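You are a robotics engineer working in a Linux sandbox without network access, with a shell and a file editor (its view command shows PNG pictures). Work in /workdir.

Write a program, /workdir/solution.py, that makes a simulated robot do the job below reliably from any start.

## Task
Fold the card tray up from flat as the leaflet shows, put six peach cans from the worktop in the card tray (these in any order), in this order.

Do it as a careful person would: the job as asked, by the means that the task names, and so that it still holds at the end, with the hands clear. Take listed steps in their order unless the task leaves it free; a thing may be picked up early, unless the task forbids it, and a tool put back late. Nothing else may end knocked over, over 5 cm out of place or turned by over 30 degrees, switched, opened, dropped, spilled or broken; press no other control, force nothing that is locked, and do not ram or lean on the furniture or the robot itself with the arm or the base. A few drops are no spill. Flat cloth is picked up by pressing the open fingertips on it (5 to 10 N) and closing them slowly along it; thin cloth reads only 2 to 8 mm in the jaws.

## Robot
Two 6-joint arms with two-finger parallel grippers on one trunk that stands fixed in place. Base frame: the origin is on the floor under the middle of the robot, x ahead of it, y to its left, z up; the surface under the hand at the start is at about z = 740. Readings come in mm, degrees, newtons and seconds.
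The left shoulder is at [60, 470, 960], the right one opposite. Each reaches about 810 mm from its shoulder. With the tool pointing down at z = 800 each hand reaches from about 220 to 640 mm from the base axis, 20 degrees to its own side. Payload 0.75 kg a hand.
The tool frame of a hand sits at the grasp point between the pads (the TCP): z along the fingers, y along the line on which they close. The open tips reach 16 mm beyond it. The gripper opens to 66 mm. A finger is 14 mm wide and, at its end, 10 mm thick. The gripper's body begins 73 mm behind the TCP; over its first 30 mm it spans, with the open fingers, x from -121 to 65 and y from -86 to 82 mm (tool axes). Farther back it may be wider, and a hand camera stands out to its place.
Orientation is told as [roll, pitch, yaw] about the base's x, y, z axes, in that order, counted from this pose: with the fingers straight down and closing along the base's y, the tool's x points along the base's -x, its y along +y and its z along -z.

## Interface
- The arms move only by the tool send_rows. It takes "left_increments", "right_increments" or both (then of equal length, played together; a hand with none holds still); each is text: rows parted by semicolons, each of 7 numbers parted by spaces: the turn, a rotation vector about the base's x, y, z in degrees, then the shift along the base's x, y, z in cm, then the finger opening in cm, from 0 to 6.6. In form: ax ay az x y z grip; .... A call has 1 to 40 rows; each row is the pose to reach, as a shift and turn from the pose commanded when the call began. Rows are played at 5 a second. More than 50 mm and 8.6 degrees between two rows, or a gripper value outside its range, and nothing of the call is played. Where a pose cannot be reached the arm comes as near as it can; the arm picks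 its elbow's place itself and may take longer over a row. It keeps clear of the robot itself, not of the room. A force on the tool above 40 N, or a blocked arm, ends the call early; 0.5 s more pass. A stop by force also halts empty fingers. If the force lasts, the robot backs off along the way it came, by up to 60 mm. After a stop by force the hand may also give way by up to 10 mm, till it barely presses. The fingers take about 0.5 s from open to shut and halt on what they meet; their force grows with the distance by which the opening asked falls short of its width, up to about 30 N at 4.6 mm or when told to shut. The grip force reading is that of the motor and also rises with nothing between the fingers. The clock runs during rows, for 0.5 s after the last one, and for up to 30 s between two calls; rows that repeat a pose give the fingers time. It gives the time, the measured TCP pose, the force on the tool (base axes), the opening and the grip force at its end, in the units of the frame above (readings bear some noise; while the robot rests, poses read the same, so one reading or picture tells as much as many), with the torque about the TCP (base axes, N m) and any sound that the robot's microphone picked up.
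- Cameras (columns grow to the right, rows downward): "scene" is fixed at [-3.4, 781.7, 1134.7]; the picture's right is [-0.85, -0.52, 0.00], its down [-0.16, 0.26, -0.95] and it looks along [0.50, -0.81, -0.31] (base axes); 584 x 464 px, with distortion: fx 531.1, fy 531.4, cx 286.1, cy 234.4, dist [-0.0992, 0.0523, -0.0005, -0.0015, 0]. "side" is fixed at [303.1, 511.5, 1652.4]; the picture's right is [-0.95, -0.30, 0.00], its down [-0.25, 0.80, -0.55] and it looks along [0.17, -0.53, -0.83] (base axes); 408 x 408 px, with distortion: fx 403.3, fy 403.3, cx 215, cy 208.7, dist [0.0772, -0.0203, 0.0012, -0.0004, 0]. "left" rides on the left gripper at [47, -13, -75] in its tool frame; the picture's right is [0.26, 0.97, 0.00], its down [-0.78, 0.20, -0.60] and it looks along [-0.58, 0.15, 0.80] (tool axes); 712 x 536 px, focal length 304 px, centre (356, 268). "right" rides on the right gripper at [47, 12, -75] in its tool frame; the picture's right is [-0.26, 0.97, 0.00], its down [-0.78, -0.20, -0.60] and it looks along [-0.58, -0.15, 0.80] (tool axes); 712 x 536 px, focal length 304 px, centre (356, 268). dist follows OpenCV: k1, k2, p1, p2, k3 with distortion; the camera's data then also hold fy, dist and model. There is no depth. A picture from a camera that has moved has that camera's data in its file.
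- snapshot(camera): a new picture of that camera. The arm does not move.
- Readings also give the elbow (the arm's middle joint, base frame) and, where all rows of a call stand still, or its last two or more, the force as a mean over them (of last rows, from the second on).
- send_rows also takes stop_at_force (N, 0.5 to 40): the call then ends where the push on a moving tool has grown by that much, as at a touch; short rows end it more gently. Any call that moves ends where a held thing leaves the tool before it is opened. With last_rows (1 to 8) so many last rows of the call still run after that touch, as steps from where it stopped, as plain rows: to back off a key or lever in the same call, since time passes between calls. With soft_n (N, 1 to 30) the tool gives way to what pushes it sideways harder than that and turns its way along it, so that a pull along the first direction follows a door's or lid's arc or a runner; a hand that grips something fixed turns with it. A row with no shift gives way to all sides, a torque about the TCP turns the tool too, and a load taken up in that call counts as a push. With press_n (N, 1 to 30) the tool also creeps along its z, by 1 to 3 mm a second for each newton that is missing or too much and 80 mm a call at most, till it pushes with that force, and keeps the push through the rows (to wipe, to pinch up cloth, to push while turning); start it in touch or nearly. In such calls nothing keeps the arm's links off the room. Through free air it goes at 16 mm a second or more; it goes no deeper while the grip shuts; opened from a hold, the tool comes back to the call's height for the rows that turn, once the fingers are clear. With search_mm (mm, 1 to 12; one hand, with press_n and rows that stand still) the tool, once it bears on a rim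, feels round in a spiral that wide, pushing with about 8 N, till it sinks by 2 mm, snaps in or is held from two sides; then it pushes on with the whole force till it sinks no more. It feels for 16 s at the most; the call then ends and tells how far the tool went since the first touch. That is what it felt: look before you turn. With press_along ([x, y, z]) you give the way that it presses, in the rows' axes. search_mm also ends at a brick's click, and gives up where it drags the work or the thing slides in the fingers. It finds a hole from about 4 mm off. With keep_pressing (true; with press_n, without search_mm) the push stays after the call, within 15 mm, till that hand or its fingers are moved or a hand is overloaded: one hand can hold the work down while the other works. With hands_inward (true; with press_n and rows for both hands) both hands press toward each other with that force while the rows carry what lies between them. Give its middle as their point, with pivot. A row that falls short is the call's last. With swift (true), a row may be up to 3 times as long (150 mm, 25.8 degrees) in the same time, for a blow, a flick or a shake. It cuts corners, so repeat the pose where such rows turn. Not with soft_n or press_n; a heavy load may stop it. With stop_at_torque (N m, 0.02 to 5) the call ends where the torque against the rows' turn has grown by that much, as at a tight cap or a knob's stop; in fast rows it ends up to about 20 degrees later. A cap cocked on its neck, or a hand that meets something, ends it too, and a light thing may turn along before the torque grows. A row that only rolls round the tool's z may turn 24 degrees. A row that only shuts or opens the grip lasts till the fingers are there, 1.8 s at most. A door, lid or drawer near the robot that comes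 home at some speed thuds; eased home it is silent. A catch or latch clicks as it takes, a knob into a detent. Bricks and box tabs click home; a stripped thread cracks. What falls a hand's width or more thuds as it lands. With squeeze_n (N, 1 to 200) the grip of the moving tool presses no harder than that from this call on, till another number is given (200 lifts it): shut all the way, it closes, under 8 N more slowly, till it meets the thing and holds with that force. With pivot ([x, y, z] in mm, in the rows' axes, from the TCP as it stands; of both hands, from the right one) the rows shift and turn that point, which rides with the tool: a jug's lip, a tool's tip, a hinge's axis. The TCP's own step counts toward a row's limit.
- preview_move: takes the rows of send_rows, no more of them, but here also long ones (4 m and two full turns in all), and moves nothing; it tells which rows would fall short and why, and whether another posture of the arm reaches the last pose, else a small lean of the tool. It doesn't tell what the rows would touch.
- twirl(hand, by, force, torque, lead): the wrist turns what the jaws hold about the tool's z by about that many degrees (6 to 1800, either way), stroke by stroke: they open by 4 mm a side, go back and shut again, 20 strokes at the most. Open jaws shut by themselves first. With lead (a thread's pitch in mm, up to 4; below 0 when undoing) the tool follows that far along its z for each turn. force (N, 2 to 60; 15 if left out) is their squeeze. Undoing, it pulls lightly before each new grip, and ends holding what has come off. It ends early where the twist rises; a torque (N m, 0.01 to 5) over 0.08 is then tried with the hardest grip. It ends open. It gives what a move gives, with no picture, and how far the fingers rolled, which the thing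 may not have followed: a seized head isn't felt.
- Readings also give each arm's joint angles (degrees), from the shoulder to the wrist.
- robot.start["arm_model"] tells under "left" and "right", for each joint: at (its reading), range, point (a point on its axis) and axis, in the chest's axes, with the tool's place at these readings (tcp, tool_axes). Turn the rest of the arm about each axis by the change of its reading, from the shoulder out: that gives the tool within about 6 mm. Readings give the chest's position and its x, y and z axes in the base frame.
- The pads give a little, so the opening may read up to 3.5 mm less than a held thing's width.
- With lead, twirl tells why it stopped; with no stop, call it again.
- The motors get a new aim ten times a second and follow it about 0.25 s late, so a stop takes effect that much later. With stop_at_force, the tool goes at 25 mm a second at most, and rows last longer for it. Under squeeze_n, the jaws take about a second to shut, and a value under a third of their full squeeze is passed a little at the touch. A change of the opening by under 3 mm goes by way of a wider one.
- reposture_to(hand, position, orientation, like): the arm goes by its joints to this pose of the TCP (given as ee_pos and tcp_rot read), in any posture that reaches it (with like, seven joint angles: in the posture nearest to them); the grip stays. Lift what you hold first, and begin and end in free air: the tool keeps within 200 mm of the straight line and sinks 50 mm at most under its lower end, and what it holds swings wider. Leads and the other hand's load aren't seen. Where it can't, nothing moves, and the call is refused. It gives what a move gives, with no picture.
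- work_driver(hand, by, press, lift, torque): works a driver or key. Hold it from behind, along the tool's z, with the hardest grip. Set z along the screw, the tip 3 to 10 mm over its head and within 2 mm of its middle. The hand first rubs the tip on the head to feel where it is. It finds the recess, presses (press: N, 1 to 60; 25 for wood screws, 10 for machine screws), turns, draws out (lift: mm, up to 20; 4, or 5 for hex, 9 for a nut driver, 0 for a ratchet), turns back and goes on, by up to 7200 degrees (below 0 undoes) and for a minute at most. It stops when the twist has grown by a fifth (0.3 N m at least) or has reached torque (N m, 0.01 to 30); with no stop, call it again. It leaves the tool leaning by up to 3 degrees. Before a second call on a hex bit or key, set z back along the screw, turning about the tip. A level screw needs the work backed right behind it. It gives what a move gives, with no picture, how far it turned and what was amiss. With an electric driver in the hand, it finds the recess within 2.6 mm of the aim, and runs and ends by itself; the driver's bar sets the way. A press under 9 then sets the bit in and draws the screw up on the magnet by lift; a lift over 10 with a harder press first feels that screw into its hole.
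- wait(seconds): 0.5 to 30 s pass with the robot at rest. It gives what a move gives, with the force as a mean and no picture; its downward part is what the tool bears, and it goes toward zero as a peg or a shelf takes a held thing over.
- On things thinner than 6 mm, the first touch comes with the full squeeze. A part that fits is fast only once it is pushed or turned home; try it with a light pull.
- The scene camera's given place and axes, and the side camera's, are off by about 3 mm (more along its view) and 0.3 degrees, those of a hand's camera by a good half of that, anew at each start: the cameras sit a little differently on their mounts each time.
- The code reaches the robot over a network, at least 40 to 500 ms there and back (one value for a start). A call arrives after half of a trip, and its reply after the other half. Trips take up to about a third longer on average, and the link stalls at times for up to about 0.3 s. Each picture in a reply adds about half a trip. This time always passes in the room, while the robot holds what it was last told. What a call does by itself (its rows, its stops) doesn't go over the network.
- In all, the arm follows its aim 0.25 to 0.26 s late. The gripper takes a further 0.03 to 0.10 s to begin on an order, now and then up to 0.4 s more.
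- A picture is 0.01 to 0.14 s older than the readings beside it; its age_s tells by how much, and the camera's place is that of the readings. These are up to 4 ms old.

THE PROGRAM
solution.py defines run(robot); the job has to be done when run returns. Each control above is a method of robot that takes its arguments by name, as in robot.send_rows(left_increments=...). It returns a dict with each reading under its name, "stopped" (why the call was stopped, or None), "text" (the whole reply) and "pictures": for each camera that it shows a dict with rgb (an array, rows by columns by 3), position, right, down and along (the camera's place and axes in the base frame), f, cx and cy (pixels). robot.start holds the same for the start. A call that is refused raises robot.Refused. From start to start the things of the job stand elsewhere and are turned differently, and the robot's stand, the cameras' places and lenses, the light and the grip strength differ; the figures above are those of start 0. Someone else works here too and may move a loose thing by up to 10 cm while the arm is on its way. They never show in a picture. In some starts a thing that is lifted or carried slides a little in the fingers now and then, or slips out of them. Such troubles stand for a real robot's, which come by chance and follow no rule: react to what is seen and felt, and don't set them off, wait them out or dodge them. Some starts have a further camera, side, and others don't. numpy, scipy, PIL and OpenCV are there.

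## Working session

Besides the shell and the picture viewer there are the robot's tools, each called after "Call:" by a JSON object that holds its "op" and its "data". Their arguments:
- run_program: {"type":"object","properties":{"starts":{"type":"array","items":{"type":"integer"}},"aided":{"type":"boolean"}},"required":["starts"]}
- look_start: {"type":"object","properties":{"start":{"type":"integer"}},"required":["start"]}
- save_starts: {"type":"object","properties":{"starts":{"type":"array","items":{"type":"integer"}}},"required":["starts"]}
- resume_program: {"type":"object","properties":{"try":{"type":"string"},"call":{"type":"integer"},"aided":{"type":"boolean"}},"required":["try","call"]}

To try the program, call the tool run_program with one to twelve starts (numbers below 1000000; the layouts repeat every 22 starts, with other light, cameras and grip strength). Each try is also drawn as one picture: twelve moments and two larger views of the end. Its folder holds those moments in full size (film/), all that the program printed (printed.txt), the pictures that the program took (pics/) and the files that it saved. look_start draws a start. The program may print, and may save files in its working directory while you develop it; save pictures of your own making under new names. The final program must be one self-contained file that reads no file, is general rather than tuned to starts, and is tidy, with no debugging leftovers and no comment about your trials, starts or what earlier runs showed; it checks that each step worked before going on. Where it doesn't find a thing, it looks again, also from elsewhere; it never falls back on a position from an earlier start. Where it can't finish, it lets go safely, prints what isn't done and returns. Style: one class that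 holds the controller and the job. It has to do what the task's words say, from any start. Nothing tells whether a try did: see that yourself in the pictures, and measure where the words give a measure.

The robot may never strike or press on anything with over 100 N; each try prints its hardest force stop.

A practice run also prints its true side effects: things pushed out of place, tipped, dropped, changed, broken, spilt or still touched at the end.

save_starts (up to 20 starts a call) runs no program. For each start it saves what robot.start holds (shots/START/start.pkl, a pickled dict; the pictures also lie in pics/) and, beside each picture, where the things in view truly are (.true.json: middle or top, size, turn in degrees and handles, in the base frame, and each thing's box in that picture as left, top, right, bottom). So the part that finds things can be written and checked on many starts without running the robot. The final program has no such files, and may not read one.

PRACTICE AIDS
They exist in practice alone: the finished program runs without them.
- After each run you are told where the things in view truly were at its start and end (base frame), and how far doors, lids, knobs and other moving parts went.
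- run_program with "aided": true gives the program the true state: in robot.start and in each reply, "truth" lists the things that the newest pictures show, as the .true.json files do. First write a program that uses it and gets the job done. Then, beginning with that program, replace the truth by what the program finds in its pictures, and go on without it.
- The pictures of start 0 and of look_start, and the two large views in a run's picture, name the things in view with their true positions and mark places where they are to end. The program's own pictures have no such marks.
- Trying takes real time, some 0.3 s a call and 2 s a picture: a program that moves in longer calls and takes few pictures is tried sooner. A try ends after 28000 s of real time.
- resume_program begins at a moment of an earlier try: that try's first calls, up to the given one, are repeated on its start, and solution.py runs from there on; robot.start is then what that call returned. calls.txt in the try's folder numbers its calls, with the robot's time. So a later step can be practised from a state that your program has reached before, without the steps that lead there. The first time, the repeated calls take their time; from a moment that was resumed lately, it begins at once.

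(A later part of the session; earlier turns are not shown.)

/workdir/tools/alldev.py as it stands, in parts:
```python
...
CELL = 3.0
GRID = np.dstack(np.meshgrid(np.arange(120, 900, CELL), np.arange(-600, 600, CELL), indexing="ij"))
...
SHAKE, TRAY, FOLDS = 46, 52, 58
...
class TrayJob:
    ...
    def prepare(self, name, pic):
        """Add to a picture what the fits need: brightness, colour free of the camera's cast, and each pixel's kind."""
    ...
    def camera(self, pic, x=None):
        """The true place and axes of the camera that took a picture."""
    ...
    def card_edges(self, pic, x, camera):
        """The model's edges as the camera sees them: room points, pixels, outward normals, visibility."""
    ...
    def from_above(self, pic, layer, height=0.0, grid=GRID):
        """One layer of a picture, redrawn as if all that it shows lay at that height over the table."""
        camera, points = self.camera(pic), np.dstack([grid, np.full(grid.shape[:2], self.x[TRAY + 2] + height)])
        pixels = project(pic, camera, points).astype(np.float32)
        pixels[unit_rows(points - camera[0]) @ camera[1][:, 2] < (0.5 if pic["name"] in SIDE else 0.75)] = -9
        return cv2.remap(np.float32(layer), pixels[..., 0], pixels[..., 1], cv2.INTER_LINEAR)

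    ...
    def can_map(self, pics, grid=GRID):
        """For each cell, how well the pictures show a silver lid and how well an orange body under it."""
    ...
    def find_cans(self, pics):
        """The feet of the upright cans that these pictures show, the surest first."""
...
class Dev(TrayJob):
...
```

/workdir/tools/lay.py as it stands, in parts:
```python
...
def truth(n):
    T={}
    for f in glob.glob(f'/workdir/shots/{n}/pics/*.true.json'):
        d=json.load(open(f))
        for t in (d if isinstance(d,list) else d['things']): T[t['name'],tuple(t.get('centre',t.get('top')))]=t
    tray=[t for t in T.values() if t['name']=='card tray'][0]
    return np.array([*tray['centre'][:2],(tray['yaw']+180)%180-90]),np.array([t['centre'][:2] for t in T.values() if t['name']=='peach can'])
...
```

Call:
{"op": "run_program", "data": {"starts": [8,15], "aided": true}}

```text
start 8: the program ran to its end; ended at 33 s after 21 calls; force stops 0; side effects: none; picture: runs/049_start8/film.png
truly, at the start (base frame, mm): card tray middle [440.0, -47.0, 741.0], turned -87.0 degrees; peach can middle [460.0, 247.0, 785.0], turned -90.0 degrees; card tray inside top [444.0, -47.0, 743.0], turned -87.0 degrees; peach can middle [663.0, 231.0, 785.0], turned -5.0 degrees; peach can middle [379.0, 262.0, 785.0], turned -129.0 degrees; peach can middle [453.0, -357.0, 785.0], turned -70.0 degrees; peach can middle [367.0, -326.0, 785.0], turned -115.0 degrees; peach can middle [624.0, -339.0, 785.0], turned -106.0 degrees; card tray left front ear middle [332.0, 92.0, 741.0], turned to 0.0 degrees (shut 90.0, open 0.0); card tray left wall top middle [432.0, 123.0, 741.0], turned to 0.0 degrees (shut 90.0, open 0.0); card tray left inner wall middle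 [430.0, 152.0, 741.0], turned to 0.0 degrees (shut 90.0, open 0.0); card tray left outer wall middle [433.0, 93.0, 741.0], turned to 0.0 degrees (shut 90.0, open 0.0); card tray front wall middle [337.0, -52.0, 741.0], turned to 0.0 degrees (shut 90.0, open 0.0); card tray left back ear middle [535.0, 102.0, 741.0], turned to 0.0 degrees (shut 90.0, open 0.0); card tray right inner wall middle [450.0, -246.0, 741.0], turned to 0.0 degrees (shut 90.0, open 0.0); card tray right wall top middle [449.0, -217.0, 741.0], turned to 0.0 degrees (shut 90.0, open 0.0)
truly, at the end (base frame, mm): card tray middle [440.0, -47.0, 741.0], turned -87.0 degrees; peach can middle [460.0, 247.0, 785.0], turned -90.0 degrees; card tray inside top [444.0, -47.0, 743.0], turned -87.0 degrees; peach can middle [663.0, 231.0, 785.0], turned -5.0 degrees; peach can middle [379.0, 262.0, 785.0], turned -129.0 degrees; peach can middle [453.0, -357.0, 785.0], turned -70.0 degrees; peach can middle [367.0, -326.0, 785.0], turned -115.0 degrees; peach can middle [624.0, -339.0, 785.0], turned -106.0 degrees; card tray right inner wall middle [450.0, -246.0, 741.0], turned to 0.0 degrees (shut 90.0, open 0.0); card tray left inner wall middle [430.0, 152.0, 741.0], turned to 0.0 degrees (shut 90.0, open 0.0); card tray right wall top middle [449.0, -217.0, 741.0], turned to 0.0 degrees (shut 90.0, open 0.0); card tray left wall top middle [432.0, 123.0, 741.0], turned to 0.0 degrees (shut 90.0, open 0.0); card tray right outer wall middle [447.0, -187.0, 741.0], turned to 0.0 degrees (shut 90.0, open 0.0); card tray left outer wall middle [433.0, 93.0, 741.0], turned to 0.0 degrees (shut 90.0, open 0.0); card tray left back ear middle [535.0, 102.0, 741.0], turned to 0.0 degrees (shut 90.0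, open 0.0); card tray right front ear middle [346.0, -196.0, 741.0], turned to 0.0 degrees (shut 90.0, open 0.0)
truly, parts that move: card tray left front ear turns from 90 (shut) to 0 (open) degrees: 0 at the start, 0 to 0 on the way, 0 at the end; card tray left wall top turns from 90 (shut) to 0 (open) degrees: 0 at the start, 0 to 0 on the way, 0 at the end; card tray left inner wall turns from 90 (shut) to 0 (open) degrees: 0 at the start, 0 to 0 on the way, 0 at the end; card tray left outer wall turns from 90 (shut) to 0 (open) degrees: 0 at the start, 0 to 0 on the way, 0 at the end; card tray front wall turns from 90 (shut) to 0 (open) degrees: 0 at the start, 0 to 0 on the way, 0 at the end; card tray left back ear turns from 90 (shut) to 0 (open) degrees: 0 at the start, 0 to 0 on the way, 0 at the end; card tray right inner wall turns from 90 (shut) to 0 (open) degrees: 0 at the start, 0 to 0 on the way, 0 at the end; card tray right wall top turns from 90 (shut) to 0 (open) degrees: 0 at the start, 0 to 0 on the way, 0 at the end
[-3.1  0.6 -1.4  0.1] 6 285.0

start 15: the program ran to its end; ended at 32 s after 21 calls; force stops 0; side effects: none; picture: runs/049_start15/film.png
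truly, at the start (base frame, mm): card tray middle [426.0, -37.0, 741.0], turned -82.0 degrees; peach can middle [399.0, -359.0, 785.0], turned -63.0 degrees; card tray inside top [430.0, -37.0, 743.0], turned -82.0 degrees; peach can middle [310.0, -382.0, 785.0], turned -109.0 degrees; peach can middle [540.0, -335.0, 785.0], turned -132.0 degrees; peach can middle [402.0, 271.0, 785.0], turned -69.0 degrees; peach can middle [314.0, 264.0, 785.0], turned -133.0 degrees; peach can middle [579.0, 271.0, 785.0], turned -44.0 degrees; card tray left front ear middle [306.0, 92.0, 741.0], turned to 0.0 degrees (shut 90.0, open 0.0); card tray left outer wall middle [408.0, 102.0, 741.0], turned to 0.0 degrees (shut 90.0, open 0.0); card tray left wall top middle [404.0, 131.0, 741.0], turned to 0.0 degrees (shut 90.0, open 0.0); card tray left inner wall middle [400.0, 160.0, 741.0], turned to 0.0 degrees (shut 90.0, open 0.0); card tray front wall middle [324.0, -51.0, 741.0], turned to 0.0 degrees (shut 90.0, open 0.0); card tray left back ear middle [508.0, 119.0, 741.0], turned to 0.0 degrees (shut 90.0, open 0.0); card tray right front ear middle [344.0, -194.0, 741.0], turned to 0.0 degrees (shut 90.0, open 0.0); card tray back wall middle [528.0, -24.0, 741.0], turned to 0.0 degrees (shut 90.0, open 0.0)
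truly, at the end (base frame, mm): card tray middle [426.0, -37.0, 741.0], turned -82.0 degrees; peach can middle [399.0, -359.0, 785.0], turned -63.0 degrees; card tray inside top [430.0, -37.0, 743.0], turned -82.0 degrees; peach can middle [310.0, -382.0, 785.0], turned -109.0 degrees; peach can middle [540.0, -335.0, 785.0], turned -132.0 degrees; peach can middle [402.0, 271.0, 785.0], turned -69.0 degrees; peach can middle [314.0, 264.0, 785.0], turned -133.0 degrees; peach can middle [579.0, 271.0, 785.0], turned -44.0 degrees; card tray right inner wall middle [452.0, -235.0, 741.0], turned to 0.0 degrees (shut 90.0, open 0.0); card tray left inner wall middle [400.0, 160.0, 741.0], turned to 0.0 degrees (shut 90.0, open 0.0); card tray right wall top middle [449.0, -206.0, 741.0], turned to 0.0 degrees (shut 90.0, open 0.0); card tray left wall top middle [404.0, 131.0, 741.0], turned to 0.0 degrees (shut 90.0, open 0.0); card tray left back ear middle [508.0, 119.0, 741.0], turned to 0.0 degrees (shut 90.0, open 0.0); card tray right outer wall middle [445.0, -176.0, 741.0], turned to 0.0 degrees (shut 90.0, open 0.0); card tray left outer wall middle [408.0, 102.0, 741.0], turned to 0.0 degrees (shut 90.0, open 0.0); card tray right front ear middle [344.0, -194.0, 741.0], turned to 0.0 degrees (shut 90.0, open 0.0)
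truly, parts that move: card tray left front ear turns from 90 (shut) to 0 (open) degrees: 0 at the start, 0 to 0 on the way, 0 at the end; card tray left outer wall turns from 90 (shut) to 0 (open) degrees: 0 at the start, 0 to 0 on the way, 0 at the end; card tray left wall top turns from 90 (shut) to 0 (open) degrees: 0 at the start, 0 to 0 on the way, 0 at the end; card tray left inner wall turns from 90 (shut) to 0 (open) degrees: 0 at the start, 0 to 0 on the way, 0 at the end; card tray front wall turns from 90 (shut) to 0 (open) degrees: 0 at the start, 0 to 0 on the way, 0 at the end; card tray left back ear turns from 90 (shut) to 0 (open) degrees: 0 at the start, 0 to 0 on the way, 0 at the end; card tray right front ear turns from 90 (shut) to 0 (open) degrees: 0 at the start, 0 to 0 on the way, 0 at the end; card tray back wall turns from 90 (shut) to 0 (open) degrees: 0 at the start, 0 to 0 on the way, 0 at the end
[ 4.4 -4.4 -1.2 -0.5] 6 243.0
```

```bash
cd /workdir; cat > tools/L.py <<'E'
import sys,glob,pickle,os; sys.path.insert(0,'/workdir/tools')
from alldev import *
def rundir(r): return sorted(glob.glob('/workdir/runs/*'))[-1] if r=='L' else sorted(glob.glob(f'/workdir/runs/{r}*'))[-1] if '_' not in r else f'/workdir/runs/{r}'
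def num(f): return int(os.path.basename(f)[4:].split('_')[0])
def snaps(r): return sorted(glob.glob(rundir(r)+'/snap*.pkl'),key=num)
def rgb(d): return d['pic']['rgb'] if 'rgb' in d['pic'] else cv2.imdecode(d['jpg'],1)
def job(d):
    j=Dev.__new__(Dev); j.x=d['x'].copy(); j.cov=d['cov'].astype(float); j.mount=d['mount']; j.reading=d['rd']; j.truth=d['truth']; j.fresh=d['fresh']; j.flip=d.get('flip',1); j.n=0; return j
def load(f):
    d=pickle.load(open(f,'rb')); j=job(d); p=dict(d['pic'],rgb=rgb(d)); return j.prepare(p['name'],p),d
def bright(im): return (255*(im[...,::-1]/255.)**.65).astype(np.uint8).copy()
def sheet(ims,cols):
    ims=list(ims)
    while len(ims)%cols: ims.append(ims[0]*0)
    cv2.imwrite('/workdir/v/a.png',np.vstack([np.hstack(ims[i:i+cols]) for i in range(0,len(ims),cols)]))
E
cat > tools/mont.py <<'E'
from L import *
# mont.py run cols width [numbers | a-b | cam] [+ : overlay model at next snapshot's estimate]
cols=int(sys.argv[2]); W=int(sys.argv[3]); sel=sys.argv[4:]; fs=snaps(sys.argv[1]); ims=[]
rng=[tuple(map(int,a.split('-'))) for a in sel if '-' in a]; cams=[a for a in sel if a.isalpha()]; ns=[int(a) for a in sel if a.isdigit()]
for i,f in enumerate(fs):
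    n=num(f)
    if (ns or rng) and not (n in ns or any(a<=n<=b for a,b in rng)) or cams and f.split('_')[-1][:-4] not in cams: continue
    pic,d=load(f); im=bright(pic['rgb'])
    if '+' in sel:
        k=i+1
        while k<len(fs)-1 and num(fs[k])==num(fs[k-1])+1 and not fs[k].endswith(('scene.pkl','side.pkl')): k+=1
        j=job(pickle.load(open(fs[min(k,len(fs)-1)],'rb'))); j.x[SHAKE:SHAKE+6]=0
        _,px,_,seen=j.card_edges(pic,j.x,j.camera(pic))
        for p in px[seen]: cv2.circle(im,tuple(np.int32(np.clip(p,-999,2000)*8)),8,(255,255,0),-1,shift=3)
    im=cv2.resize(im,(W,int(W*.76)),interpolation=cv2.INTER_AREA if W<600 else cv2.INTER_CUBIC)
    cv2.putText(im,os.path.basename(f)[4:-4],(4,16),0,.55,(0,255,255),2); ims.append(im)
sheet(ims,cols)
E
cat > tools/t_cans.py <<'E'
from L import *
from lay import truth
ims=[]
for r in sys.argv[1:]:
    P=[load(f)[0] for f in snaps(r)][:13]; st=pickle.load(open(sorted(glob.glob(rundir(r)+'/state*.pkl'),key=lambda f:int(f.split('state')[-1][:-4]))[0],'rb')); j=Dev.__new__(Dev); j.__dict__.update(st); j.x[SHAKE:SHAKE+6]=0
    use=[P[0]]+P[1:3]+P[-4:]; lid,body=j.can_map(use); sc=np.minimum(lid,2*body); cans=np.array([t['centre'][:2] for t in j.cans_true]); cans=truth(int(r.split('start')[1]))[1]
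    for c in j.find_cans(use):
        i=tuple(np.int32((c[:2]-GRID[0,0])/CELL+.5)); d=cans-c[:2]; print(r,c[:2],-d[np.abs(d).sum(1).argmin()],'%.2f %.2f'%(lid[i],body[i]))
    for c in cans: sc[np.linalg.norm(GRID-c,axis=2)<46]=0
    print('ghost',sc.max(),GRID[np.unravel_index(sc.argmax(),sc.shape)])
    g=lambda a: cv2.cvtColor(np.uint8(np.clip(a*70+60,0,255)),8)[::-1,::-1]
    ims+=[bright(np.dstack([j.from_above(p,p['rgb'][...,k]) for k in range(3)]))[::-1,::-1] for p in (P[0],P[1],P[2],P[-4],P[-1])]+[g(lid),g(body),g(np.minimum(lid,2*body))]
sheet(ims,4)
E
cd tools; python3 t_cans.py 049_start8 049_start15
```

```text
049_start8 [ 450. -357.] [-3. -0.] 2.34 1.39
049_start8 [657. 231.] [-6. -0.] 2.16 2.84
049_start8 [ 621. -336.] [-3.  3.] 2.09 2.66
049_start8 [456. 249.] [-4.  2.] 1.71 1.07
049_start8 [372. 261.] [-7. -1.] 1.67 1.10
049_start8 [ 366. -321.] [-1.  5.] 1.54 0.77
ghost 0.1746467 [750. -18.]
049_start15 [ 543. -339.] [ 3. -4.] 2.19 2.38
049_start15 [ 402. -363.] [ 3. -4.] 1.91 1.71
049_start15 [585. 264.] [ 6. -7.] 1.77 2.12
049_start15 [408. 267.] [ 6. -4.] 1.74 1.40
049_start15 [321. 261.] [ 7. -3.] 1.57 0.88
049_start15 [ 312. -387.] [ 2. -5.] 1.36 1.08
ghost 0.6466661 [681. 156.]
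```

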